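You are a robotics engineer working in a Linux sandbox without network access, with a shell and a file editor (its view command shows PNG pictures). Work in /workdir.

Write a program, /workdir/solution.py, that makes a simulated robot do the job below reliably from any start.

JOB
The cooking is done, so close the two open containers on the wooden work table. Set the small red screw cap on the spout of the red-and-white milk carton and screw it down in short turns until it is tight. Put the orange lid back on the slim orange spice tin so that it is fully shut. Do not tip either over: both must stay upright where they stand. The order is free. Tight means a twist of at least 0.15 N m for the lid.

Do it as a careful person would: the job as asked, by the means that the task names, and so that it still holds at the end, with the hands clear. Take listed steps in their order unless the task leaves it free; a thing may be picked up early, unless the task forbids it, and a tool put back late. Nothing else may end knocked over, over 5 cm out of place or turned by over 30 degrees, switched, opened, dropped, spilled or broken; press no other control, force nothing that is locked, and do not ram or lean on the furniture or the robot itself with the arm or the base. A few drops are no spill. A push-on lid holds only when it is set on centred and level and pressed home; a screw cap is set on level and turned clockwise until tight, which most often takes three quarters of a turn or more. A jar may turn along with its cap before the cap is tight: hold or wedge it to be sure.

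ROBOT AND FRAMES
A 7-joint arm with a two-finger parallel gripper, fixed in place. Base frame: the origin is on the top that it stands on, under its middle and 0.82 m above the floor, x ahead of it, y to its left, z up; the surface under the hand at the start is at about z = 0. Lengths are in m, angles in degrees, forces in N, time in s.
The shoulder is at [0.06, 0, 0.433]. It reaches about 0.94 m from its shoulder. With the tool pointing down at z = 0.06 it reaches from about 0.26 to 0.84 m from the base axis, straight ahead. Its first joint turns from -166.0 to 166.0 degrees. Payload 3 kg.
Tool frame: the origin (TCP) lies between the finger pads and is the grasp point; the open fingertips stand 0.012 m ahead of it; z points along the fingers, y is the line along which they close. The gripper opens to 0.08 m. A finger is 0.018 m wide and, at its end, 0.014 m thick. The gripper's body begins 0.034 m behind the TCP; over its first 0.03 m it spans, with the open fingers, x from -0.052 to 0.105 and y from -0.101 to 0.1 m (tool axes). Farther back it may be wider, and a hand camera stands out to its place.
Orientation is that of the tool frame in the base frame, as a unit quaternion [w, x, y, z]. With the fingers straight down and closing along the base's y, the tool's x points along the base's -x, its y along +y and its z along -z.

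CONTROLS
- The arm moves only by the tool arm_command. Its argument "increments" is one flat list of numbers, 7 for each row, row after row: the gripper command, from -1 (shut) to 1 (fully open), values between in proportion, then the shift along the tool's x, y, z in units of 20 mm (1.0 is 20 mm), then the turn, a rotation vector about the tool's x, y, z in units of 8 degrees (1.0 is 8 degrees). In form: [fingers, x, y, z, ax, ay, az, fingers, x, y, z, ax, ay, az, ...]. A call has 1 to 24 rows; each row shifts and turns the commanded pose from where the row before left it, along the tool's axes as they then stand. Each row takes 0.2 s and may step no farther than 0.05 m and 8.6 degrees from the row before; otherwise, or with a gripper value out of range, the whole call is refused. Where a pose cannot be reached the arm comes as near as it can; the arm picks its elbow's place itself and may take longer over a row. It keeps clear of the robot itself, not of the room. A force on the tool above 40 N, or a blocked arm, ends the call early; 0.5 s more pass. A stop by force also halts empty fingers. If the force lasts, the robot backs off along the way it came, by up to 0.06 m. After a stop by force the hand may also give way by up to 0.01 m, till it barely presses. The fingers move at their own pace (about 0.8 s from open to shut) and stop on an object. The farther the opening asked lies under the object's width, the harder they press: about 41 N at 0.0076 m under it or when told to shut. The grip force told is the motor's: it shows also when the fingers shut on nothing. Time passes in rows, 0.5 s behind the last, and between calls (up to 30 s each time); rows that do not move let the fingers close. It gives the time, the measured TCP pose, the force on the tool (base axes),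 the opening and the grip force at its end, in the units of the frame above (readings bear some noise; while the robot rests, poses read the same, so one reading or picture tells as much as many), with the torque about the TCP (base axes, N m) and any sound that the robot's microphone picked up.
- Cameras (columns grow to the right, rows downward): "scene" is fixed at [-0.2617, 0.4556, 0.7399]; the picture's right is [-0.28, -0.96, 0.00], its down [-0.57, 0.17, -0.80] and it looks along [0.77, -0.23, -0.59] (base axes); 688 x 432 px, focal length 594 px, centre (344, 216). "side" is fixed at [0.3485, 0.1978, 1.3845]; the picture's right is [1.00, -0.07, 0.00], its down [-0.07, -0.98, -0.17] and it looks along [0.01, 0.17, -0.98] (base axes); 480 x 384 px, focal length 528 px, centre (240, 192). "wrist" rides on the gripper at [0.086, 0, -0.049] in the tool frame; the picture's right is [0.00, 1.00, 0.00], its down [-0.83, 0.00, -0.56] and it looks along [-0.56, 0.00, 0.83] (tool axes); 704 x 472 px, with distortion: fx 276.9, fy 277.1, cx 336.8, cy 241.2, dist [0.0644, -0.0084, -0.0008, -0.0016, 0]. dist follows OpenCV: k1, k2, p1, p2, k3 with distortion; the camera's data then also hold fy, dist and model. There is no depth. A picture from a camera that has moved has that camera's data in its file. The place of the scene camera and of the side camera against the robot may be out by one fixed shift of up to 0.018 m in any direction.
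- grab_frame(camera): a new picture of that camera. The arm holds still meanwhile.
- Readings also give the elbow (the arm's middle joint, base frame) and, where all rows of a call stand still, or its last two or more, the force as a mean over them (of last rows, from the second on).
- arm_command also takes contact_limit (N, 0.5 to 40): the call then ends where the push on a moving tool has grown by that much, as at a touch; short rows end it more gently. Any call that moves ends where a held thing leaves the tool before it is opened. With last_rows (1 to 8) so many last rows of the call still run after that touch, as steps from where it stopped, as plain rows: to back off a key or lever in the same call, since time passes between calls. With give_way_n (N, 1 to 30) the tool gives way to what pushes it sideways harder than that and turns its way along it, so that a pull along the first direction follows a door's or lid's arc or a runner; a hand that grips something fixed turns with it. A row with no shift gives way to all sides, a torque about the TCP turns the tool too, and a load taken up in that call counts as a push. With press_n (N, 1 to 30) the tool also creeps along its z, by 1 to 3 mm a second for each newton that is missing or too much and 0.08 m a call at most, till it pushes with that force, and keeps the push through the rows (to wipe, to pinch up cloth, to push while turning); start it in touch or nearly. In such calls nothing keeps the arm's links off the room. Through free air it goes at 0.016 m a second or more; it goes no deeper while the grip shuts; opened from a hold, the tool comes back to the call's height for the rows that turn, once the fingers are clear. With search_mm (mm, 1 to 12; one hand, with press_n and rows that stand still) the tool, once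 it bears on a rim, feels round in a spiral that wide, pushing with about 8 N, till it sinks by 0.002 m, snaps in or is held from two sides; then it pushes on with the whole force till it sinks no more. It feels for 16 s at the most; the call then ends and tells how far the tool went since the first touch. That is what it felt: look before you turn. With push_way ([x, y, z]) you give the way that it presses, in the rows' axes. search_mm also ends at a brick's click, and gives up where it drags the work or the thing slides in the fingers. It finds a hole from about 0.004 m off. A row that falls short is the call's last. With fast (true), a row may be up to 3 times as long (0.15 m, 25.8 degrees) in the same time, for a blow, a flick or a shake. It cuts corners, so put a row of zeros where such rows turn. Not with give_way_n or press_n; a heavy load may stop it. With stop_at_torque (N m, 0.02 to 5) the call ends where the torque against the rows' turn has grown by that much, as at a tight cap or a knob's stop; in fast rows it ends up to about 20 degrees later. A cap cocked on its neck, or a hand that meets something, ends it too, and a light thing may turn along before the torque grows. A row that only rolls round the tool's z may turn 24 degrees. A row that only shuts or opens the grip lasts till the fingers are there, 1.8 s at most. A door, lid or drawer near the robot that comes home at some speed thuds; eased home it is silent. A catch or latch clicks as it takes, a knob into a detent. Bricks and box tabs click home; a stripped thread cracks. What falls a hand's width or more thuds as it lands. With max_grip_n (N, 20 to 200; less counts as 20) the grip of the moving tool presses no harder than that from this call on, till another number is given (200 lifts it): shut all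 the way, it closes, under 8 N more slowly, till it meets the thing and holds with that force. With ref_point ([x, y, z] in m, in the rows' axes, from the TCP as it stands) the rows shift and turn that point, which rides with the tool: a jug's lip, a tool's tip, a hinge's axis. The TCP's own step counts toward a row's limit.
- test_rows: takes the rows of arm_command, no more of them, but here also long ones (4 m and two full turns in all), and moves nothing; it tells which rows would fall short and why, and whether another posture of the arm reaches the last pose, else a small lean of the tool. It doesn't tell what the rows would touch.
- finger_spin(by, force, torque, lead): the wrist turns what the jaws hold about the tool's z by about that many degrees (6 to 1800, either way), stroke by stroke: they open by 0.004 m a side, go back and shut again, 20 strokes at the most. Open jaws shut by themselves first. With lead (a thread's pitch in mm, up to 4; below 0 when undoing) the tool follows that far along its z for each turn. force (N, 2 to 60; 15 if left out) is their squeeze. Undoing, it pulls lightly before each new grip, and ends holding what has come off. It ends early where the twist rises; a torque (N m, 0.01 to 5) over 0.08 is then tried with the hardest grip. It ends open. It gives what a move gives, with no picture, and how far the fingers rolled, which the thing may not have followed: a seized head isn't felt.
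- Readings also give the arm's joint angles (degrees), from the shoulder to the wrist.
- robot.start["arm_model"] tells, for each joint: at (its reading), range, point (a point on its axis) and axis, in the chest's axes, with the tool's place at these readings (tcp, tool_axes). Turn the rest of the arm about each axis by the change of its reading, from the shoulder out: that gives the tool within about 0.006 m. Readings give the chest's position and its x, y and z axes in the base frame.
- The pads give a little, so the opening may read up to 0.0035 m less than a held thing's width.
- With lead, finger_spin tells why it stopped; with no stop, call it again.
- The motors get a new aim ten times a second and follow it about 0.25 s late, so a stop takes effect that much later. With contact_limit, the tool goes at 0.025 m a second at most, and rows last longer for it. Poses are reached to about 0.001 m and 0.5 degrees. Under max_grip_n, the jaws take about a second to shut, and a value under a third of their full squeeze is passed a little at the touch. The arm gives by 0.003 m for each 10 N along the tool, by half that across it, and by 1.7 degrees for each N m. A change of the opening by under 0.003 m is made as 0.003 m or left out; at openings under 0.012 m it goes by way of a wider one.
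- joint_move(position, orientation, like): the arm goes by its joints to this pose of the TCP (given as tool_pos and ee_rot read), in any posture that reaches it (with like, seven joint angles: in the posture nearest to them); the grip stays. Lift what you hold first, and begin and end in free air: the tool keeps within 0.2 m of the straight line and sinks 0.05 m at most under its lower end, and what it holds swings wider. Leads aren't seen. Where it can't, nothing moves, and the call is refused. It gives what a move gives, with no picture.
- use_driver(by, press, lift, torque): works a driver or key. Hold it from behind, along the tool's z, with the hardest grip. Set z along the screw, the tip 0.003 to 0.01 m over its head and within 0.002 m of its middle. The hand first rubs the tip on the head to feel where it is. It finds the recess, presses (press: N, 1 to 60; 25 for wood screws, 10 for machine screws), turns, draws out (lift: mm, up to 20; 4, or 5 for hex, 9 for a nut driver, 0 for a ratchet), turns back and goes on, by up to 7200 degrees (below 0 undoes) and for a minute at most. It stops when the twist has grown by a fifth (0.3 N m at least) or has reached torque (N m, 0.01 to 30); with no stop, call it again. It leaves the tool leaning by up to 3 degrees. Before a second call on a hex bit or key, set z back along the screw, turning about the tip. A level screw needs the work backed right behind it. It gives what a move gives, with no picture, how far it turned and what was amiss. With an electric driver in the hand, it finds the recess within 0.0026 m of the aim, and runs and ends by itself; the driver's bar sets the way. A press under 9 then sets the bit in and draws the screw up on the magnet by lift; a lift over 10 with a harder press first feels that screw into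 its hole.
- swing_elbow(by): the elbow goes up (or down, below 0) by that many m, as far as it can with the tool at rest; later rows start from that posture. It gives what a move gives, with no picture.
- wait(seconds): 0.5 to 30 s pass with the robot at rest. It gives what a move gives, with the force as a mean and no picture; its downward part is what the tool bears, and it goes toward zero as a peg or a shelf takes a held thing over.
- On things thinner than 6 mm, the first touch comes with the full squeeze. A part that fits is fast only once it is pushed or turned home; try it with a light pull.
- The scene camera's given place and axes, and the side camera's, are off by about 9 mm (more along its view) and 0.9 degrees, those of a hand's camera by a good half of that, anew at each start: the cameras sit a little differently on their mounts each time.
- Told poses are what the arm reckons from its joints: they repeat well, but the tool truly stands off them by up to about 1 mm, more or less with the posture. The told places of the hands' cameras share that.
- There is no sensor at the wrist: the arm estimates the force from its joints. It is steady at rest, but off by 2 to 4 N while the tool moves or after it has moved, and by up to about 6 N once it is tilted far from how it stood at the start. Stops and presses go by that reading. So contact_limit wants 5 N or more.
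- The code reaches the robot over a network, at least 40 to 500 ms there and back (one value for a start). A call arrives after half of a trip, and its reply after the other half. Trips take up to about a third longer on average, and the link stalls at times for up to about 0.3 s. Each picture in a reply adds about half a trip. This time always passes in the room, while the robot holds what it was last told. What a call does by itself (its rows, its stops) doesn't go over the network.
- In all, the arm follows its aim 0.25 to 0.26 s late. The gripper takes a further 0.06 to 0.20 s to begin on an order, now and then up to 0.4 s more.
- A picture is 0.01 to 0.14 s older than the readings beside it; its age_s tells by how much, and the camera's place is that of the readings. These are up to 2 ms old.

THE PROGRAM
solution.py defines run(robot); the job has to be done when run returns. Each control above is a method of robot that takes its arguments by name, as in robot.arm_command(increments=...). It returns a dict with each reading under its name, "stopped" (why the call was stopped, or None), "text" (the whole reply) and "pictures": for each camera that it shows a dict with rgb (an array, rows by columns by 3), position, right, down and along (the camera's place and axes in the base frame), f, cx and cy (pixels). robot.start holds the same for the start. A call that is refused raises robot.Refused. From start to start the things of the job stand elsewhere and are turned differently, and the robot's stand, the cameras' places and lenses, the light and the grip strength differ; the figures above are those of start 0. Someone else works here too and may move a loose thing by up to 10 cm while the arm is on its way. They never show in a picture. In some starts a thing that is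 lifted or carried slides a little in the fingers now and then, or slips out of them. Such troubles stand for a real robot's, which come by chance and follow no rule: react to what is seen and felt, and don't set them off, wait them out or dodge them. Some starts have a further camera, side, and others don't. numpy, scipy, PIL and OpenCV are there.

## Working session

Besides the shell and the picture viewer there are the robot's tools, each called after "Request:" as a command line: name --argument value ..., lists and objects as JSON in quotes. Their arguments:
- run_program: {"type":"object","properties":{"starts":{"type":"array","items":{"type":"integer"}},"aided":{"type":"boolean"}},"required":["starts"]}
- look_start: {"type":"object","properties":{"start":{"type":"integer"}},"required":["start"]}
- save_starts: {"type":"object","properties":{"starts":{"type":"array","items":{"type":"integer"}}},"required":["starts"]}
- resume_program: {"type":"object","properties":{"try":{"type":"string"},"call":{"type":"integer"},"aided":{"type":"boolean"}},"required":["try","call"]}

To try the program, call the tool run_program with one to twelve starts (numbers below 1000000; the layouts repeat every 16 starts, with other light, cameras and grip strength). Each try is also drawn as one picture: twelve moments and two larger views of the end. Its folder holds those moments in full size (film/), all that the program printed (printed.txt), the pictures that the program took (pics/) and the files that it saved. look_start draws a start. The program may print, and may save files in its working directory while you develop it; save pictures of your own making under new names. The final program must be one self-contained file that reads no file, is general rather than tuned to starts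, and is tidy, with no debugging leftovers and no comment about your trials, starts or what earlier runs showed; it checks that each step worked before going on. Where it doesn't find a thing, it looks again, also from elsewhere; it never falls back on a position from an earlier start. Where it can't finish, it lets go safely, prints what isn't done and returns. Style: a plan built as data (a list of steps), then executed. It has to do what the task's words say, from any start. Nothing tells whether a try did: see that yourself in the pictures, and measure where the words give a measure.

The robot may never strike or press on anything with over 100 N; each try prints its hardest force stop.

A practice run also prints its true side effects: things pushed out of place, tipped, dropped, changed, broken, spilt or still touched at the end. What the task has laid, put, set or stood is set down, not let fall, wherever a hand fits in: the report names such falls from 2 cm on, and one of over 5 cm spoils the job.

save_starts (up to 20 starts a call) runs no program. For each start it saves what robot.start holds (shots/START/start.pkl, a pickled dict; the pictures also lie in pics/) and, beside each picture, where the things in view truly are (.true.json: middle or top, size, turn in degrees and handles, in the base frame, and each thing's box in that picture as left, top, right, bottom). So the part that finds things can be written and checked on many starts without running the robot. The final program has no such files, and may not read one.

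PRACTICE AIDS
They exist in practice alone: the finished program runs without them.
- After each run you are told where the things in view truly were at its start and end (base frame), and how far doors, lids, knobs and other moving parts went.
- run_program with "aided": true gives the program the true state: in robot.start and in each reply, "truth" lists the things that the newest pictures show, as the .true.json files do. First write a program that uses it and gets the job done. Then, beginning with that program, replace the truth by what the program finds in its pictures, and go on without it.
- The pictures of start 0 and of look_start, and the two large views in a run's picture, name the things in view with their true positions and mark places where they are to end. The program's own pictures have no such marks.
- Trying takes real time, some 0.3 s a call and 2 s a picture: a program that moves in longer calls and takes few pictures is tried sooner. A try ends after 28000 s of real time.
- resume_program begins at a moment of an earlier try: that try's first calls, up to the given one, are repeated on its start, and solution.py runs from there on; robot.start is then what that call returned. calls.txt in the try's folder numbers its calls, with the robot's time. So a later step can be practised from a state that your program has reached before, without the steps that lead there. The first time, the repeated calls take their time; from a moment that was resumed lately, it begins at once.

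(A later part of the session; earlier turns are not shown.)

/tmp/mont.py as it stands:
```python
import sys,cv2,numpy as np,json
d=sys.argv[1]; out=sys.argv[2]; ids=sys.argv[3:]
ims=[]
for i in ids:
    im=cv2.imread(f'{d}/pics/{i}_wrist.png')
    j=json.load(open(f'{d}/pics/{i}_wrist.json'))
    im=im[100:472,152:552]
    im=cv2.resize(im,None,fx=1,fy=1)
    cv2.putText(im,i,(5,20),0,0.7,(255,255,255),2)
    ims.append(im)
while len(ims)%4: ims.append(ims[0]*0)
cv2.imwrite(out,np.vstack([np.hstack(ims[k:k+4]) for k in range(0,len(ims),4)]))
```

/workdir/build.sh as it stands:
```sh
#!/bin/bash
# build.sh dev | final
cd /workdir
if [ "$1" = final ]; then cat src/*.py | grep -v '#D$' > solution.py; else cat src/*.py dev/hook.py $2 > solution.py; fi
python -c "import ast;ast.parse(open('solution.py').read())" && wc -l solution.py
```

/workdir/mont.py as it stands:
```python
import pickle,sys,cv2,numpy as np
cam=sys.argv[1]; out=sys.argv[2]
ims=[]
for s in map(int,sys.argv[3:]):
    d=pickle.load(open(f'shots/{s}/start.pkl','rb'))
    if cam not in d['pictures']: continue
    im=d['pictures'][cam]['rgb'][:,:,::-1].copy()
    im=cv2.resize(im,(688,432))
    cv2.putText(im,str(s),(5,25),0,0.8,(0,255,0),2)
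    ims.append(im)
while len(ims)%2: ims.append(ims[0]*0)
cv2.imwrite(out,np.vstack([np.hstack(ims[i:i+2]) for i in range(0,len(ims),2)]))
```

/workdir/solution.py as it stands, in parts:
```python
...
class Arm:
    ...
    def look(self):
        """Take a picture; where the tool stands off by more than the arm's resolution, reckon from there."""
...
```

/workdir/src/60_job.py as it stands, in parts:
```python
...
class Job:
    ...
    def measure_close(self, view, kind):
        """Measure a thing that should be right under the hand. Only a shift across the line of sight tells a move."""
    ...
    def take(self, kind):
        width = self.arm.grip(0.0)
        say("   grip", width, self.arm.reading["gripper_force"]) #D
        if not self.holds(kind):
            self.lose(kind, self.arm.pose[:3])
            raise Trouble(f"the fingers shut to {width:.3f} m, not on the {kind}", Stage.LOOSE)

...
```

```bash
cd /workdir && ls runs | tr '\n' ' ' | cut -c1-1500; echo; grep -E 'STEP|PRINT|TRUE|hollow|on edge|tipped' runs/059_start2012/dbg.txt | cut -c1-150 | tail -32; cat dev/x_drop3.py | head -60
```

```text
002_start2 003_start2 004_start2 005_start2 006_start2 007_start15 010_start5 011_start2 012_start5 013_start5 014_start6 015_start6 016_start5 016_start6 017_start5 018_start5 019_start6 020_start0 020_start14 020_start4 020_start5 021_start15 022_start15 023_start14 023_start15 023_start5 023_start7 024_start0 024_start1 024_start11 024_start12 024_start3 024_start9 025_start16 025_start18 025_start20 025_start21 025_start22 025_start23 025_start24 025_start25 025_start26 025_start29 025_start30 025_start31 026_start5 027_start2 027_start4 028_start2 028_start4 028_start5 029_start32 029_start33 029_start34 029_start35 029_start36 029_start37 029_start38 029_start39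 029_start41 029_start43 029_start46 029_start47 030_start48 030_start49 030_start51 030_start54 030_start55 030_start56 030_start57 030_start58 030_start59 030_start61 030_start62 030_start63 031_start1 032_start65 032_start66 032_start79 033_start10 033_start13 033_start17 033_start19 033_start27 033_start28 033_start40 033_start8 034_start10 034_start13 034_start40 034_start42 034_start44 034_start45 035_start10 035_start40 035_start44 035_start45 035_start50 035_start52 036_start10 036_start37 036_start40 036_start45 036_start50 036_start52 037_start80 037_start81 037_start83 037_start86 037_start87 037_start89 037_start94 037_start95 038_start100 038_start101 038_start102 038_start104 038_start106 038_start107 038_start108 038_start109 038_start118 038_start98 039_start13 039_start2 039_start3 040_start24 04

[53]    TRUE SLIDE cinnamon tin lid [ -0.3  -0.1   8.2 -68.5   1.   14. ] -> [  0.1   0.1   8.6 -78.4   1.   14.1] z 0.261
[60] STEP pick up the lid 87.2
[76]    TRUE MOVE cinnamon tin lid [0.259 0.323 0.007] -> [0.251 0.329 0.009] tilt 178
[77] PRINT Could not pick up the lid: the arm did not get there: stopped in row 13: the held thing left the tool; the commanded pose is now the measur
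[80] STEP see that the lid lies right side up 108.8
[100]    hollowness [np.float32(0.41), np.float32(0.53), np.float32(0.56)]
[127]    hollowness [np.float32(0.38), np.float32(0.53), np.float32(0.54)]
[142]    TRUE SLIDE cinnamon tin lid [   1.9    0.4   10.1 -151.1  180.    33.1] -> [  1.3   0.8  10.1 -94.2  92.  -54.5] z 0.032
[145]    on edge [  0.2144   0.3344   0.0294 130.2179 -54.688 ] [1.0, 1.6, -0.1] part [0.22, 0.328, 0.025] tilt 92 cont [0.504, 0.651] yaw -53.0 tilt 
[147]    TRUE MOVE cinnamon tin lid [0.217 0.327 0.025] -> [0.233 0.306 0.007] tilt 180
[164]    hollowness [np.float32(0.34), np.float32(0.45), np.float32(0.55)]
[191]    hollowness [np.float32(0.51), np.float32(0.58), np.float32(0.55)]
[206]    TRUE SLIDE cinnamon tin lid [   2.    -0.2    9.9 -179.2  180.    33. ] -> [   2.2    0.5    9.5 -164.7   93.   -54.2] z 0.032
[209]    on edge [  0.2541   0.2996   0.0288 142.5796 -54.3223] [1.4, 0.0, 1.2] part [0.261, 0.294, 0.025] tilt 93 cont [0.504, 0.651] yaw -53.0 tilt 
[210]    TRUE MOVE cinnamon tin lid [0.261 0.294 0.025] -> [0.283 0.288 0.007] tilt 180
[222]    hollowness [np.float32(0.48), np.float32(0.46), np.float32(0.57)]
[237]    TRUE SLIDE cinnamon tin lid [   2.2   -0.    10.2 -143.   180.    32.9] -> [  2.9   0.    9.6 -91.2  90.  -56.9] z 0.032
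[240]    on edge [  0.2738   0.2955   0.0278 140.0489 -56.8532] [-0.9, 0.4, -0.2] part [0.281, 0.289, 0.025] tilt 91 cont [0.504, 0.651] yaw -53.0 til
[244]    TRUE SLIDE cinnamon tin lid [  0.2  -0.3   8.3 -90.   90.   30. ] -> [  0.2  -0.1   8.6 -47.   21.  -39.7] z 0.03
[247]    tipped [  0.277    0.2935   0.0214 139.9492 -39.7595] [-0.4, -0.1, 1.4] part [0.281, 0.29, 0.015] tilt 21 cont [0.504, 0.651] yaw -53.0 tilt 
[248]    TRUE MOVE cinnamon tin lid [0.281 0.29  0.015] -> [0.282 0.289 0.007] tilt 0
[257]    hollowness [np.float32(-0.1), np.float32(-0.12), np.float32(-0.1)]
[257] STEP bring the lid into the open 322.1
[257] STEP pick up the lid 322.1
[270]    TRUE SLIDE cinnamon tin lid [ 0.7  0.   5.9 19.3  0.   0.1] -> [ 0.4  0.1  5.2 13.3  0.   0.1] z 0.264
[271] STEP set the lid on the tin 339.2
[272]    TRUE SLIDE cinnamon tin lid [ 0.4  0.1  5.2 13.3  0.   0.1] -> [ 0.5  0.4  8.8 15.1  0.  -0.2] z 0.262
[285] STEP early 356.4
[290] PRINT fast before press False lean 0
[290] STEP press the lid home 361.0
[325] STEP check the lid 388.4
[329] PRINT Both containers are closed.

# practice only: leaves each part once askew on its container, to exercise the recovery
_hook = _Job.hook_on
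DROP = {}
def hook_on(self, kind, rim, yaw):
    if kind in DROP: return _hook(self, kind, rim, yaw)
    DROP[kind] = 1
    rng = np.random.default_rng(int(abs(rim[0]) * 1e7) % 100000)
    off = turn('z', rng.uniform(0, 360)) @ [rng.uniform(0.003, 0.006) + (0.002 if kind == 'lid' else 0), 0, 0.002]
    arm = self.arm
    arm.settle(pose_for(self.hold, rim + off, yaw))
    arm.grip(wide_for(kind)); arm.go(raised(arm.pose, 0.025)); arm.grip(0.0); arm.look()
    say('   FORCED DROP result', off, seat_error(kind))
    raise Trouble('practice drop')
_Job.hook_on = hook_on
```

```bash
cd /workdir && cat dev/x_flip.py; cat dev/x_drop2.py
```

```text
def _run(robot):
    job = Job(robot); arm = job.arm
    job.calibrate_camera(None); job.survey('carton'); job.survey('tin')
    for kind in ('lid',):
        job.stage[kind] = Stage.LOOSE
        foot = job.survey(kind)
        room, yaw = job.yaw_for_turning_over(kind, foot)
        say('FLIP room', room, yaw)
        if room < 0.014:
            job.move_part(kind, lambda place: job.yaw_for_turning_over(kind, place)[0])
            foot = job.survey(kind); room, yaw = job.yaw_for_turning_over(kind, foot)
            say('FLIP room', room, yaw)
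        if room > 0.01:
            job.turn_over(kind, yaw)
            job.turn_upright(kind)
            say('FLIP done', seat_error(kind))
    job.withdraw('lid')

# practice only: lets each part fall once just over its container, to exercise the recovery
_send = Arm.send
DROP = {}
def send(self, poses, **options):
    job = JOBS[-1] if JOBS else None
    kind = job and next((k for k in CLOSURES if job.stage[k] == Stage.HELD), None)
    cont = kind and job.table.feet.get(CLOSURES[kind].container)
    if kind and cont is not None and kind not in job.table.feet and self.opening == 0 and len(poses) > 1 and kind not in DROP:
        rng = np.random.default_rng(int(abs(cont[0]) * 1e7) % 100000)
        zdrop = DROP.setdefault(kind + 'z', SHAPES[CLOSURES[kind].container].height + 0.013 + rng.uniform(0.005, 0.05))
        below = [i for i, p in enumerate(poses) if p[2] < zdrop and apart(p, cont) < 0.02]
        if below and poses[-1][2] < self.pose[2]:
            left = below[0]; DROP[kind] = 1
            rows, pose, axes = [], self.pose, self.axes
            for i, p in enumerate(list(poses[:left + 1]) + [poses[left]] * 2):
                a = tool_axes(*p[3:])
                rows += [(2 * SHAPES[kind].radius + 0.006) / 0.04 - 1 if i >= left else -1, *((p - pose)[:3] @ axes / 0.02), *(Rotation.from_matrix(axes.T @ a).as_rotvec(degrees=True) / 8)]
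                pose, axes = p, a
            self.robot.arm_command(increments=[round(float(x), 5) for x in rows])
            self.pose, self.axes = pose, axes
            say('   FORCED DROP', kind, 'at', poses[left])
            _send(self, [pose], max_grip_n=200)
            self.reading = dict(self.reading, stopped='the held thing left the tool')
            self.look()
            say('   FORCED DROP result', seat_error(kind))
            return False
    return _send(self, poses, **options)
Arm.send = send
```

```bash
cd /workdir && sed -e "s/for kind in ('lid',):/for kind in ('cap', 'lid'):/" dev/x_flip.py > dev/x_flip2.py && ./build.sh dev dev/x_flip2.py
```

```text
1617 solution.py
```

Request:
run_program --starts '[657,674,742]' --aided true

```text
start 657: the program ran to its end; ended at 428 s after 246 calls; force stops 0; side effects: none; picture: runs/071_start657/film.png
truly, at the start (base frame, m): milk carton middle [0.229, 0.286, 0.099], turned 59.0 degrees; cinnamon tin middle [0.535, 0.547, 0.054], turned -53.0 degrees; glazed bowl middle [0.47, 0.166, 0.025], turned -42.0 degrees; lid middle [0.375, 0.262, 0.006], turned 135.0 degrees; green-banded coffee cup middle [0.574, 0.239, 0.029], turned 165.0 degrees; unshelled almond middle [0.366, 0.082, 0.015], turned -131.0 degrees; coffee mill wheel middle [0.633, -0.082, 0.183], turned to 0.0 degrees (shut 0.0, open 360.0); unshelled almond middle [0.389, 0.06, 0.015], turned -137.0 degrees; unshelled almond middle [0.418, 0.034, 0.015], turned -135.0 degrees; unshelled almond middle [0.331, 0.048, 0.015], turned -131.0 degrees
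truly, at the end (base frame, m): milk carton middle [0.229, 0.286, 0.099], turned 59.0 degrees; cinnamon tin middle [0.535, 0.547, 0.054], turned -53.0 degrees; cinnamon tin lid middle [0.395, 0.492, 0.007], turned 97.0 degrees; lid middle [0.358, 0.428, 0.006], turned -73.0 degrees; chocolate box middle [0.689, 0.385, 0.05], turned -127.0 degrees; green-banded coffee cup middle [0.574, 0.239, 0.029], turned 165.0 degrees; glazed bowl middle [0.47, 0.166, 0.025], turned -42.0 degrees; noodle box middle [0.781, 0.463, 0.06], turned -141.0 degrees; left table drawer middle [0.464, 0.363, -0.13], slid to 0.0 (shut 0.0, open 0.328)
truly, parts that move: coffee mill wheel turns from 0 (shut) to 360 (open) degrees: 0 at the start, 0 to 0 on the way, 0 at the end; left table drawer slides from 0 (shut) to 328 (open) mm: 0 at the start, 0 to 0 on the way, 0 at the end

start 674: the program ran to its end; ended at 346 s after 240 calls; force stops 0; side effects: none; picture: runs/071_start674/film.png
truly, at the start (base frame, m): milk carton middle [0.506, 0.337, 0.099], turned -120.0 degrees; cinnamon tin middle [0.619, 0.479, 0.054], turned 134.0 degrees; glazed bowl middle [0.47, 0.166, 0.025], turned -42.0 degrees; unshelled almond middle [0.366, 0.082, 0.015], turned -131.0 degrees; unshelled almond middle [0.389, 0.06, 0.015], turned -137.0 degrees; coffee mill wheel middle [0.633, -0.082, 0.183], turned to 0.0 degrees (shut 0.0, open 360.0); unshelled almond middle [0.331, 0.048, 0.015], turned -131.0 degrees; lid middle [0.375, 0.262, 0.006], turned 135.0 degrees; unshelled almond middle [0.418, 0.034, 0.015], turned -135.0 degrees; unshelled almond middle [0.358, 0.024, 0.015], turned -145.0 degrees; almond basket middle [0.357, 0.025, 0.015], turned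 -135.0 degrees; unshelled almond middle [0.38, -0.001, 0.015], turned -131.0 degrees; unshelled almond middle [0.299, 0.017, 0.015], turned -126.0 degrees
truly, at the end (base frame, m): milk carton middle [0.506, 0.337, 0.099], turned -120.0 degrees; cinnamon tin middle [0.619, 0.479, 0.054], turned 134.0 degrees; cinnamon tin lid middle [0.439, 0.544, 0.007], turned 122.0 degrees; chocolate box middle [0.689, 0.385, 0.05], turned -127.0 degrees; noodle box middle [0.781, 0.463, 0.06], turned -141.0 degrees; lid middle [0.32, 0.29, 0.006], turned 146.0 degrees; green-banded coffee cup middle [0.574, 0.239, 0.029], turned 165.0 degrees
truly, parts that move: coffee mill wheel turns from 0 (shut) to 360 (open) degrees: 0 at the start, 0 to 0 on the way, 0 at the end; left table drawer slides from 0 (shut) to 328 (open) mm: 0 at the start, 0 to 0 on the way, 0 at the end

start 742: the program ran to its end; ended at 243 s after 190 calls; force stops 0; side effects: none; picture: runs/071_start742/film.png
truly, at the start (base frame, m): milk carton middle [0.316, -0.052, 0.099], turned -6.0 degrees; cinnamon tin middle [0.787, 0.086, 0.054], turned 102.0 degrees; coffee mill wheel middle [0.34, -0.506, 0.183], turned to 0.0 degrees (shut 0.0, open 360.0); glazed bowl middle [0.4, -0.215, 0.025], turned -87.0 degrees; green-banded coffee cup middle [0.525, -0.236, 0.029], turned 120.0 degrees; unshelled almond middle [0.269, -0.272, 0.015], turned -180.0 degrees; unshelled almond middle [0.268, -0.233, 0.015], turned 178.0 degrees; unshelled almond middle [0.267, -0.201, 0.015], turned -176.0 degrees; unshelled almond middle [0.218, -0.27, 0.015], turned -176.0 degrees; unshelled almond middle [0.22, -0.236, 0.015], turned 170.0 degrees; unshelled almond middle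 [0.218, -0.201, 0.015], turned -176.0 degrees; lid middle [0.4, -0.08, 0.006], turned 90.0 degrees; almond basket middle [0.22, -0.235, 0.015], turned 180.0 degrees
truly, at the end (base frame, m): milk carton middle [0.316, -0.052, 0.099], turned -6.0 degrees; cinnamon tin middle [0.787, 0.086, 0.054], turned 102.0 degrees; cinnamon tin lid middle [0.611, 0.025, 0.007], turned -117.0 degrees; lid middle [0.485, 0.016, 0.006], turned 86.0 degrees; left table drawer middle [0.535, -0.072, -0.13], slid to 0.0 (shut 0.0, open 0.328); chocolate box middle [0.71, -0.215, 0.05], turned -172.0 degrees; green-banded coffee cup middle [0.525, -0.236, 0.029], turned 120.0 degrees; glazed bowl middle [0.4, -0.215, 0.025], turned -87.0 degrees; noodle box middle [0.83, -0.225, 0.06], turned 174.0 degrees; unshelled almond middle [0.267, -0.201, 0.015], turned -176.0 degrees; brass weight middle [0.68, -0.385, 0.014], turned -180.0 degrees; brass weight middle [0.715, -0.385, 0.018], turned -180.0 degrees; unshelled almond middle [0.268, -0.233, 0.015], turned 178.0 degrees; brass weight middle [0.76, -0.385, 0.022], turned 180.0 degrees
truly, parts that move: coffee mill wheel turns from 0 (shut) to 360 (open) degrees: 0 at the start, 0 to 0 on the way, 0 at the end; left table drawer slides from 0 (shut) to 328 (open) mm: 0 at the start, 0 to 0 on the way, 0 at the end
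Traceback (most recent call last):
  File "solution.py", line 1592, in run
    _run(Tap(robot))
    ~~~~^^^^^^^^^^^^
  File "solution.py", line 1615, in _run
    job.turn_upright(kind)
    ~~~~~~~~~~~~~~~~^^^^^^
  File "solution.py", line 1198, in turn_upright
    self.turn_over(kind, yaw)
    ~~~~~~~~~~~~~~^^^^^^^^^^^
  File "solution.py", line 1168, in turn_over
    self.seize(kind, grasp(kind, TIPS[0][0]), yaw)
    ~~~~~~~~~~^^^^^^^^^^^^^^^^^^^^^^^^^^^^^^^^^^^^
  File "solution.py", line 1128, in seize
    self.measure_close(arm.look(), kind)
    ~~~~~~~~~~~~~~~~~~^^^^^^^^^^^^^^^^^^
  File "solution.py", line 969, in measure_close
    raise Trouble(f"the {kind} is no longer where it was")
<run_path>.Trouble: the lid is no longer where it was
```

```bash
cd /workdir && for d in runs/071_*; do echo == $d; grep -E 'FLIP|on edge|tipped|40 N|Error|Trouble' $d/dbg.txt | sed -E 's/\[[^]]*\] \[[^]]*\] part/part/; s/cont .*//' | cut -c1-110; done
```

```text
== runs/071_start657
[38] FLIP room 0.0 64.95756038070584
[68] FLIP room 0.02 124.4023686989525
[86]    on edge part [0.361, 0.423, 0.014] tilt 90 
[93]    tipped part [0.361, 0.423, 0.01] tilt 160 
[121]    on edge part [0.358, 0.427, 0.014] tilt 90 
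[128]    tipped part [0.358, 0.428, 0.01] tilt 20 
[138] FLIP done part [0.358, 0.428, 0.006] tilt 0 
[144] FLIP room 0.0 76.78677263783024
[173] FLIP room 0.02 95.88071421097692
[191]    on edge part [0.391, 0.483, 0.024] tilt 90 
[199]    tipped part [0.391, 0.486, 0.01] tilt 173 
[227]    on edge part [0.391, 0.49, 0.024] tilt 90 
[235]    tipped part [0.392, 0.493, 0.012] tilt 13 
[245] FLIP done part [0.395, 0.492, 0.007] tilt 0 
== runs/071_start674
[36] FLIP room 0.0 64.769355050025
[65] FLIP room 0.02 106.64729564355292
[83]    on edge part [0.321, 0.284, 0.014] tilt 90 
[90]    tipped part [0.32, 0.286, 0.01] tilt 160 
[118]    on edge part [0.319, 0.291, 0.016] tilt 90 
[125]    tipped part [0.319, 0.292, 0.01] tilt 19 
[135] FLIP done part [0.32, 0.29, 0.006] tilt 0 
[143] FLIP room 0.0 76.72171690871967
[168] FLIP room 0.02 175.082914441061
[186]    on edge part [0.449, 0.54, 0.025] tilt 90 
[194]    tipped part [0.448, 0.54, 0.014] tilt 160 
[222]    on edge part [0.441, 0.542, 0.025] tilt 90 
[229]    tipped part [0.438, 0.544, 0.01] tilt 8 
[239] FLIP done part [0.439, 0.544, 0.007] tilt 0 
== runs/071_start742
[38] FLIP room 0.0 18.749152694528398
[67] FLIP room 0.02 95.70431577851326
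[85]    on edge part [0.486, 0.006, 0.014] tilt 90 
[92]    tipped part [0.486, 0.008, 0.01] tilt 160 
[120]    on edge part [0.485, 0.012, 0.014] tilt 90 
[127]    tipped part [0.484, 0.015, 0.011] tilt 20 
[137] FLIP done part [0.485, 0.016, 0.006] tilt 0 
[143] FLIP room 0.02 77.01561416015946
[161]    on edge part [0.61, 0.022, 0.024] tilt 90 
[168]    tipped part [0.611, 0.022, 0.015] tilt 158 
    raise Trouble(f"the {kind} is no longer where it was")
<run_path>.Trouble: the lid is no longer where it was
```

```bash
cd /workdir && for d in runs/071_*; do grep -E '   close' $d/dbg.txt | awk '{print}' | grep -E ' 3[23]\.[0-9]* *\]' | grep -E ' 0\.01[0-9]* +-?[0-9.]+ +3[23]' | cut -c1-140; done; grep '   close' runs/071_start742/dbg.txt | tail -4 | cut -c1-150; f=$(ls runs/071_start742/pics/*wrist.png | sort -V | tail -4 | xargs -n1 basename | cut -d_ -f1); python /tmp/mont.py runs/071_start742 /tmp/m1.png $f
```

```text
[80]    close cap [ 0.3606  0.424  -0.    ] 0.85 0.0005 err [-1.4  2. ] tool [  0.3655   0.4164   0.0179 124.358   32.9288]
[115]    close cap [ 0.3565  0.4295 -0.    ] 0.98 0.0004 err [-3.5  5.5] tool [  0.3626   0.4208   0.0167 124.7035  32.9984]
[185]    close lid [0.3926 0.4828 0.    ] 0.69 0.0001 err [0.6 1.8] tool [ 0.3924  0.4772  0.0174 95.8462 32.8267]
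[221]    close lid [0.3915 0.489  0.    ] 0.38 0.0003 err [-0.5  2. ] tool [ 0.3924  0.4838  0.0167 96.0858 32.8232]
[77]    close cap [0.3206 0.2842 0.    ] 0.79 0.0003 err [-0.4  1.2] tool [  0.3227   0.2778   0.0176 106.6638  33.2346]
[112]    close cap [0.3267 0.285  0.    ] 0.62 0.0054 err [ 6.7 -3. ] tool [  0.3211   0.2851   0.0176 106.8193  32.8945]
[180]    close lid [0.4486 0.5408 0.    ] 0.88 0.0009 err [-2.4  0.8] tool [  0.4543   0.5395   0.0173 175.0353  33.1128]
[216]    close lid [0.4518 0.5382 0.    ] 0.72 0.0018 err [ 6.8 -2.8] tool [  0.4472   0.5405   0.0174 165.3296  33.1587]
[79]    close cap [ 0.486   0.0083 -0.    ] 0.88 0.0005 err [-0.   3.3] tool [ 0.4865 -0.0009  0.0174 95.6047 33.1691]
[114]    close cap [ 0.4851  0.0159 -0.    ] 0.93 0.0012 err [0.1 5.9] tool [ 0.485   0.006   0.0168 96.0055 32.9945]
[155]    close lid [0.611  0.0199 0.    ] 0.76 0.0006 err [ 1.  -0.1] tool [ 0.6092  0.0151  0.0169 76.8715 33.1873]
[190]    close lid [ 0.6168  0.0168 -0.    ] 0.51 0.0072 err [ 5.8 -8.2] tool [ 0.6106  0.0226  0.0174 77.4424 32.9822]
[184]    close lid [ 0.6119  0.027  -0.    ] 0.73 0.0018 err [0.9 2. ] tool [ 0.6106  0.0191  0.1364 77.4322 32.9937]
[186]    close lid [0.6118 0.028  0.    ] 0.85 0.0006 err [0.8 3. ] tool [ 0.6104  0.0213  0.0767 77.4403 32.9829]
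[188]    close lid [0.6121 0.0287 0.    ] 0.5 0.0003 err [1.1 3.7] tool [ 0.6105  0.0216  0.0384 77.426  33.0003]
[190]    close lid [ 0.6168  0.0168 -0.    ] 0.51 0.0072 err [ 5.8 -8.2] tool [ 0.6106  0.0226  0.0174 77.4424 32.9822]
```

View /tmp/m1.png

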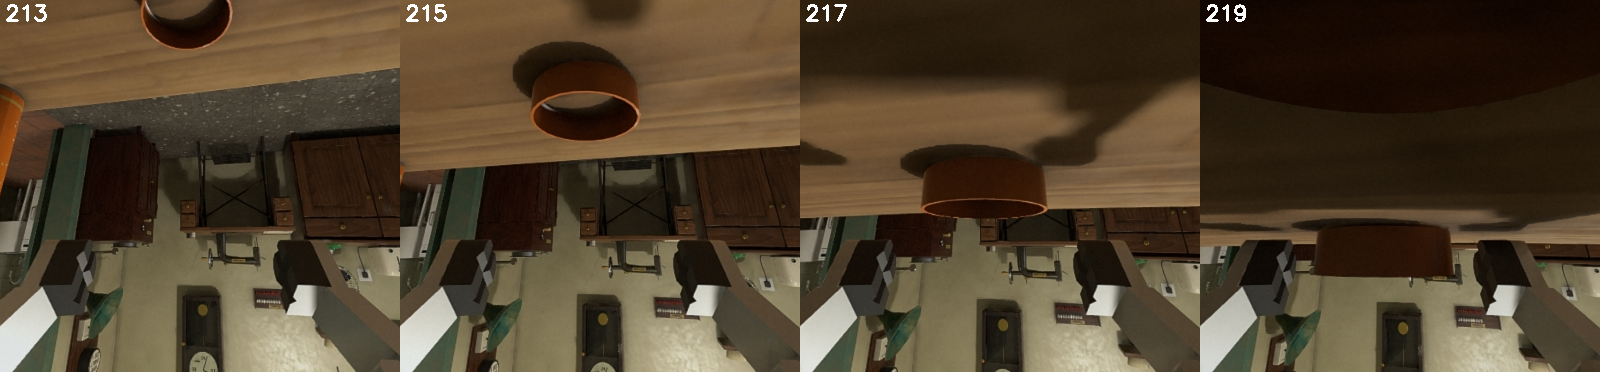

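```bash
cd /workdir && python - <<'E'
p='src/60_job.py'; s=open(p).read()
old='''            self.measure_close(arm.look(), kind)
            self.take(kind)
        finally:'''
assert s.count(old)==1
s=s.replace(old,'''            if hold[3] < 22.0:              # at a greater lean the camera sees the part edge-on
                self.measure_close(arm.look(), kind)
            self.take(kind)
        finally:''')
open(p,'w').write(s)
E
./build.sh final && rm -rf src_v11 && cp -r src src_v11 && awk 'length>120' solution.py | wc -l && grep -c 'say(\|#D' solution.py; md5sum solution.py; sed -n 1103,1124p solution.py
```

```text
1485 solution.py
0
0
3da3db5bc4edd26ed568839a40397fc9  solution.py

    def seize(self, kind, hold, yaw):
        """Come down on a part that lies on the table, following it by sight, and grip it."""
        arm, foot = self.arm, self.table.feet[kind]
        arm.opening = wide_for(kind, hold[1])
        self.hover_over(pose_for(hold, foot, yaw))
        for height in (0.12, 0.06, 0.022):
            arm.go(raised(pose_for(hold, foot, yaw), height), 0.02)
            foot = self.measure_close(arm.look(), kind)
        try:
            arm.go(raised(pose_for(hold, foot, yaw), self.clearance), 0.004, contact_limit=TOUCH + 2)
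            if hold[3] < 22.0:              # at a greater lean the camera sees the part edge-on
                self.measure_close(arm.look(), kind)
            self.take(kind)
        finally:
            if arm.reading["stopped"]:      # the fingertips may have met the table
                self.clearance = min(self.clearance + 0.0012, 0.0032)
        view = arm.look()
        place, axes = view.tool()
        self.hold = centred(np.r_[(foot - place) @ axes, arm.seen[4]])
        self.taken_from, self.slid = (self.held_foot() * [1, 1, 0], yaw), 0.0
```

Request:
run_program --starts '[776,793,810,827,844,861,878,895]'

```text
start 776: the program ran to its end; ended at 326 s after 387 calls; force stops 0; side effects: none; picture: runs/072_start776/film.png
truly, at the start (base frame, m): milk carton middle [0.211, 0.299, 0.099], turned -161.0 degrees; cinnamon tin middle [0.535, 0.544, 0.054], turned 160.0 degrees; glazed bowl middle [0.47, 0.166, 0.025], turned -42.0 degrees; lid middle [0.375, 0.262, 0.006], turned 135.0 degrees; green-banded coffee cup middle [0.574, 0.239, 0.029], turned 165.0 degrees; unshelled almond middle [0.366, 0.082, 0.015], turned -131.0 degrees; unshelled almond middle [0.389, 0.06, 0.015], turned -137.0 degrees; unshelled almond middle [0.418, 0.034, 0.015], turned -135.0 degrees; unshelled almond middle [0.331, 0.048, 0.015], turned -131.0 degrees; unshelled almond middle [0.358, 0.024, 0.015], turned -145.0 degrees; almond basket middle [0.357, 0.025, 0.015], turned -135.0 degrees; unshelled almond middle [0.38, -0.001, 0.015], turned -131.0 degrees; coffee mill wheel middle [0.633, -0.082, 0.183], turned to 0.0 degrees (shut 0.0, open 360.0); unshelled almond middle [0.299, 0.017, 0.015], turned -126.0 degrees; unshelled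 almond middle [0.325, -0.009, 0.015], turned -143.0 degrees; unshelled almond middle [0.348, -0.036, 0.015], turned -143.0 degrees
truly, at the end (base frame, m): milk carton middle [0.209, 0.295, 0.099], turned -162.0 degrees; cinnamon tin middle [0.534, 0.543, 0.054], turned 160.0 degrees; cinnamon tin lid middle [0.534, 0.543, 0.103], turned 123.0 degrees; chocolate box middle [0.689, 0.385, 0.05], turned -127.0 degrees; noodle box middle [0.781, 0.463, 0.06], turned -141.0 degrees; green-banded coffee cup middle [0.574, 0.239, 0.029], turned 165.0 degrees; lid middle [0.209, 0.295, 0.196], turned 164.0 degrees
truly, parts that move: coffee mill wheel turns from 0 (shut) to 360 (open) degrees: 0 at the start, 0 to 0 on the way, 0 at the end; left table drawer slides from 0 (shut) to 328 (open) mm: 0 at the start, 0 to 0 on the way, 0 at the end
Both containers are closed.

start 793: the program ran to its end; ended at 387 s after 412 calls; force stops 0; side effects: none; picture: runs/072_start793/film.png
truly, at the start (base frame, m): milk carton middle [0.421, 0.284, 0.099], turned 86.0 degrees; cinnamon tin middle [0.53, 0.348, 0.054], turned 157.0 degrees; lid middle [0.339, 0.226, 0.006], turned 135.0 degrees; cinnamon tin lid middle [0.417, 0.445, 0.007], turned 135.0 degrees
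truly, at the end (base frame, m): milk carton middle [0.422, 0.283, 0.099], turned 85.0 degrees; cinnamon tin middle [0.529, 0.35, 0.054], turned 157.0 degrees; lid middle [0.422, 0.283, 0.196], turned -87.0 degrees; cinnamon tin lid middle [0.529, 0.35, 0.103], turned 88.0 degrees; chocolate box middle [0.654, 0.35, 0.05], turned -127.0 degrees; green-banded coffee cup middle [0.538, 0.204, 0.029], turned 165.0 degrees; noodle box middle [0.746, 0.428, 0.06], turned -141.0 degrees; glazed bowl middle [0.435, 0.131, 0.025], turned -42.0 degrees; brass weight middle [0.753, 0.209, 0.014], turned -135.0 degrees; brass weight middle [0.778, 0.233, 0.018], turned -135.0 degrees; brass weight middle [0.81, 0.265, 0.022], turned -135.0 degrees
Both containers are closed.

start 810: the program ran to its end; ended at 343 s after 404 calls; force stops 0; side effects: none; picture: runs/072_start810/film.png
truly, at the start (base frame, m): milk carton middle [0.334, 0.202, 0.099], turned 4.0 degrees; cinnamon tin middle [0.615, 0.515, 0.054], turned -111.0 degrees
truly, at the end (base frame, m): milk carton middle [0.326, 0.195, 0.099], turned 4.0 degrees; cinnamon tin middle [0.614, 0.513, 0.054], turned -112.0 degrees; cinnamon tin lid middle [0.614, 0.513, 0.103], turned 146.0 degrees; chocolate box middle [0.725, 0.421, 0.05], turned -127.0 degrees; noodle box middle [0.817, 0.499, 0.06], turned -141.0 degrees; green-banded coffee cup middle [0.609, 0.275, 0.029], turned 165.0 degrees; brass weight middle [0.849, 0.304, 0.018], turned -135.0 degrees; brass weight middle [0.824, 0.279, 0.014], turned -135.0 degrees; brass weight middle [0.88, 0.336, 0.022], turned -135.0 degrees; glazed bowl middle [0.506, 0.202, 0.025], turned -42.0 degrees; brass weight middle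 [0.919, 0.375, 0.03], turned -135.0 degrees; lid middle [0.326, 0.195, 0.196], turned -145.0 degrees
Both containers are closed.

start 827: the program ran to its end; ended at 401 s after 440 calls; force stops 0; side effects: none; picture: runs/072_start827/film.png
truly, at the start (base frame, m): milk carton middle [0.385, 0.484, 0.099], turned -102.0 degrees; cinnamon tin middle [0.467, 0.427, 0.054], turned 126.0 degrees; lid middle [0.41, 0.297, 0.006], turned 135.0 degrees
truly, at the end (base frame, m): milk carton middle [0.38, 0.477, 0.099], turned -102.0 degrees; cinnamon tin middle [0.465, 0.427, 0.054], turned 126.0 degrees; lid middle [0.38, 0.477, 0.196], turned -138.0 degrees; cinnamon tin lid middle [0.465, 0.427, 0.103], turned 47.0 degrees; green-banded coffee cup middle [0.609, 0.275, 0.029], turned 165.0 degrees; glazed bowl middle [0.506, 0.202, 0.025], turned -42.0 degrees; chocolate box middle [0.725, 0.421, 0.05], turned -127.0 degrees; unshelled almond middle [0.401, 0.117, 0.015], turned -131.0 degrees; left table drawer middle [0.499, 0.398, -0.13], slid to 0.0 (shut 0.0, open 0.328); noodle box middle [0.817, 0.499, 0.06], turned -141.0 degrees; unshelled almond middle [0.425, 0.095, 0.015], turned -137.0 degrees
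truly, parts that move: left table drawer slides from 0 (shut) to 328 (open) mm: 0 at the start, 0 to 0 on the way, 0 at the end
Both containers are closed.

start 844: the program ran to its end; ended at 410 s after 443 calls; force stops 0; side effects: none; picture: runs/072_start844/film.png
truly, at the start (base frame, m): milk carton middle [0.372, 0.416, 0.099], turned 138.0 degrees; cinnamon tin middle [0.504, 0.651, 0.054], turned -53.0 degrees; coffee mill wheel middle [0.669, -0.047, 0.183], turned to 0.0 degrees (shut 0.0, open 360.0); unshelled almond middle [0.453, 0.069, 0.015], turned -135.0 degrees; unshelled almond middle [0.425, 0.095, 0.015], turned -137.0 degrees; glazed bowl middle [0.506, 0.202, 0.025], turned -42.0 degrees; unshelled almond middle [0.401, 0.117, 0.015], turned -131.0 degrees; unshelled almond middle [0.393, 0.059, 0.015], turned -145.0 degrees; unshelled almond middle [0.416, 0.034, 0.015], turned -131.0 degrees; unshelled almond middle [0.367, 0.083, 0.015], turned -131.0 degrees; almond basket middle [0.392, 0.06, 0.015], turned -135.0 degrees; unshelled almond middle [0.36, 0.026, 0.015], turned -143.0 degrees; unshelled almond middle [0.384, -0.001, 0.015], turned -143.0 degrees; unshelled almond middle [0.335, 0.052, 0.015], turned -126.0 degrees; green-banded coffee cup middle [0.609, 0.275, 0.029], turned 165.0 degrees; lid middle [0.41, 0.297, 0.006], turned 135.0 degrees
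truly, at the end (base frame, m): milk carton middle [0.371, 0.415, 0.099], turned 137.0 degrees; cinnamon tin middle [0.504, 0.65, 0.054], turned -53.0 degrees; cinnamon tin lid middle [0.504, 0.65, 0.103], turned -22.0 degrees; lid middle [0.371, 0.415, 0.196], turned -149.0 degrees; chocolate box middle [0.725, 0.421, 0.05], turned -127.0 degrees; noodle box middle [0.817, 0.499, 0.06], turned -141.0 degrees
truly, parts that move: coffee mill wheel turns from 0 (shut) to 360 (open) degrees: 0 at the start, 0 to 0 on the way, 0 at the end; left table drawer slides from 0 (shut) to 328 (open) mm: 0 at the start, 0 to 0 on the way, 0 at the end
Both containers are closed.

start 861: the program ran to its end; ended at 356 s after 391 calls; force stops 0; side effects: none; picture: runs/072_start861/film.png
truly, at the start (base frame, m): milk carton middle [0.314, 0.373, 0.099], turned -85.0 degrees; cinnamon tin middle [0.458, 0.432, 0.054], turned 161.0 degrees; coffee mill wheel middle [0.669, -0.047, 0.183], turned to 0.0 degrees (shut 0.0, open 360.0); glazed bowl middle [0.506, 0.202, 0.025], turned -42.0 degrees; unshelled almond middle [0.453, 0.069, 0.015], turned -135.0 degrees; unshelled almond middle [0.425, 0.095, 0.015], turned -137.0 degrees; unshelled almond middle [0.401, 0.117, 0.015], turned -131.0 degrees; unshelled almond middle [0.416, 0.034, 0.015], turned -131.0 degrees; unshelled almond middle [0.393, 0.059, 0.015], turned -145.0 degrees; green-banded coffee cup middle [0.609, 0.275, 0.029], turned 165.0 degrees; almond basket middle [0.392, 0.06, 0.015], turned -135.0 degrees; unshelled almond middle [0.367, 0.083, 0.015], turned -131.0 degrees; unshelled almond middle [0.384, -0.001, 0.015], turned -143.0 degrees; unshelled almond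 middle [0.36, 0.026, 0.015], turned -143.0 degrees; unshelled almond middle [0.335, 0.052, 0.015], turned -126.0 degrees; lid middle [0.41, 0.297, 0.006], turned 135.0 degrees
truly, at the end (base frame, m): milk carton middle [0.319, 0.371, 0.099], turned -85.0 degrees; cinnamon tin middle [0.457, 0.432, 0.054], turned 162.0 degrees; lid middle [0.319, 0.371, 0.196], turned -167.0 degrees; cinnamon tin lid middle [0.457, 0.432, 0.103], turned 81.0 degrees; green-banded coffee cup middle [0.609, 0.275, 0.029], turned 165.0 degrees; glazed bowl middle [0.506, 0.202, 0.025], turned -42.0 degrees; chocolate box middle [0.725, 0.421, 0.05], turned -127.0 degrees; unshelled almond middle [0.401, 0.117, 0.015], turned -131.0 degrees; left table drawer middle [0.499, 0.398, -0.13], slid to 0.0 (shut 0.0, open 0.328); noodle box middle [0.817, 0.499, 0.06], turned -141.0 degrees; unshelled almond middle [0.425, 0.095, 0.015], turned -137.0 degrees
truly, parts that move: coffee mill wheel turns from 0 (shut) to 360 (open) degrees: 0 at the start, 0 to 0 on the way, 0 at the end; left table drawer slides from 0 (shut) to 328 (open) mm: 0 at the start, 0 to 0 on the way, 0 at the end
Both containers are closed.

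start 878: the program ran to its end; ended at 488 s after 473 calls; force stops 0; side effects: none; picture: runs/072_start878/film.png
truly, at the start (base frame, m): milk carton middle [0.561, 0.489, 0.099], turned 49.0 degrees; cinnamon tin middle [0.531, 0.595, 0.054], turned 88.0 degrees; glazed bowl middle [0.47, 0.166, 0.025], turned -42.0 degrees; lid middle [0.375, 0.262, 0.006], turned 135.0 degrees; green-banded coffee cup middle [0.574, 0.239, 0.029], turned 165.0 degrees; unshelled almond middle [0.366, 0.082, 0.015], turned -131.0 degrees; unshelled almond middle [0.389, 0.06, 0.015], turned -137.0 degrees; unshelled almond middle [0.418, 0.034, 0.015], turned -135.0 degrees; coffee mill wheel middle [0.633, -0.082, 0.183], turned to 0.0 degrees (shut 0.0, open 360.0); unshelled almond middle [0.331, 0.048, 0.015], turned -131.0 degrees; unshelled almond middle [0.358, 0.024, 0.015], turned -145.0 degrees; almond basket middle [0.357, 0.025, 0.015], turned -135.0 degrees; unshelled almond middle [0.38, -0.001, 0.015], turned -131.0 degrees; unshelled almond middle [0.299, 0.017, 0.015], turned -126.0 degrees; unshelled almond middle [0.325, -0.009, 0.015], turned -143.0 degrees
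truly, at the end (base frame, m): milk carton middle [0.558, 0.487, 0.099], turned 49.0 degrees; cinnamon tin middle [0.53, 0.592, 0.054], turned 88.0 degrees; lid middle [0.558, 0.487, 0.196], turned -153.0 degrees; cinnamon tin lid middle [0.53, 0.592, 0.103], turned 54.0 degrees; chocolate box middle [0.689, 0.385, 0.05], turned -127.0 degrees; noodle box middle [0.781, 0.463, 0.06], turned -141.0 degrees
truly, parts that move: coffee mill wheel turns from 0 (shut) to 360 (open) degrees: 0 at the start, 0 to 0 on the way, 0 at the end; left table drawer slides from 0 (shut) to 328 (open) mm: 0 at the start, 0 to 0 on the way, 0 at the end
Both containers are closed.

start 895: the program ran to its end; ended at 410 s after 395 calls; force stops 0; side effects: none; picture: runs/072_start895/film.png
truly, at the start (base frame, m): milk carton middle [0.317, 0.233, 0.099], turned -46.0 degrees; cinnamon tin middle [0.587, 0.511, 0.054], turned -31.0 degrees; coffee mill wheel middle [0.633, -0.082, 0.183], turned to 0.0 degrees (shut 0.0, open 360.0); glazed bowl middle [0.47, 0.166, 0.025], turned -42.0 degrees; unshelled almond middle [0.389, 0.06, 0.015], turned -137.0 degrees; unshelled almond middle [0.366, 0.082, 0.015], turned -131.0 degrees; unshelled almond middle [0.418, 0.034, 0.015], turned -135.0 degrees; unshelled almond middle [0.358, 0.024, 0.015], turned -145.0 degrees; unshelled almond middle [0.331, 0.048, 0.015], turned -131.0 degrees; unshelled almond middle [0.38, -0.001, 0.015], turned -131.0 degrees; almond basket middle [0.357, 0.025, 0.015], turned -135.0 degrees; green-banded coffee cup middle [0.574, 0.239, 0.029], turned 165.0 degrees; unshelled almond middle [0.325, -0.009, 0.015], turned -143.0 degrees; unshelled almond middle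 [0.299, 0.017, 0.015], turned -126.0 degrees; lid middle [0.375, 0.262, 0.006], turned 135.0 degrees; unshelled almond middle [0.348, -0.036, 0.015], turned -143.0 degrees
truly, at the end (base frame, m): milk carton middle [0.315, 0.227, 0.099], turned -46.0 degrees; cinnamon tin middle [0.586, 0.51, 0.054], turned -32.0 degrees; cinnamon tin lid middle [0.586, 0.51, 0.103], turned 175.0 degrees; chocolate box middle [0.689, 0.385, 0.05], turned -127.0 degrees; noodle box middle [0.781, 0.463, 0.06], turned -141.0 degrees; green-banded coffee cup middle [0.574, 0.239, 0.029], turned 165.0 degrees; lid middle [0.315, 0.227, 0.196], turned -133.0 degrees; brass weight middle [0.845, 0.301, 0.022], turned -135.0 degrees; brass weight middle [0.813, 0.269, 0.018], turned -135.0 degrees; brass weight middle [0.884, 0.339, 0.03], turned -135.0 degrees; brass weight middle [0.788, 0.244, 0.014], turned -135.0 degrees
truly, parts that move: coffee mill wheel turns from 0 (shut) to 360 (open) degrees: 0 at the start, 0 to 0 on the way, 0 at the end; left table drawer slides from 0 (shut) to 328 (open) mm: 0 at the start, 0 to 0 on the way, 0 at the end
Both containers are closed.
```

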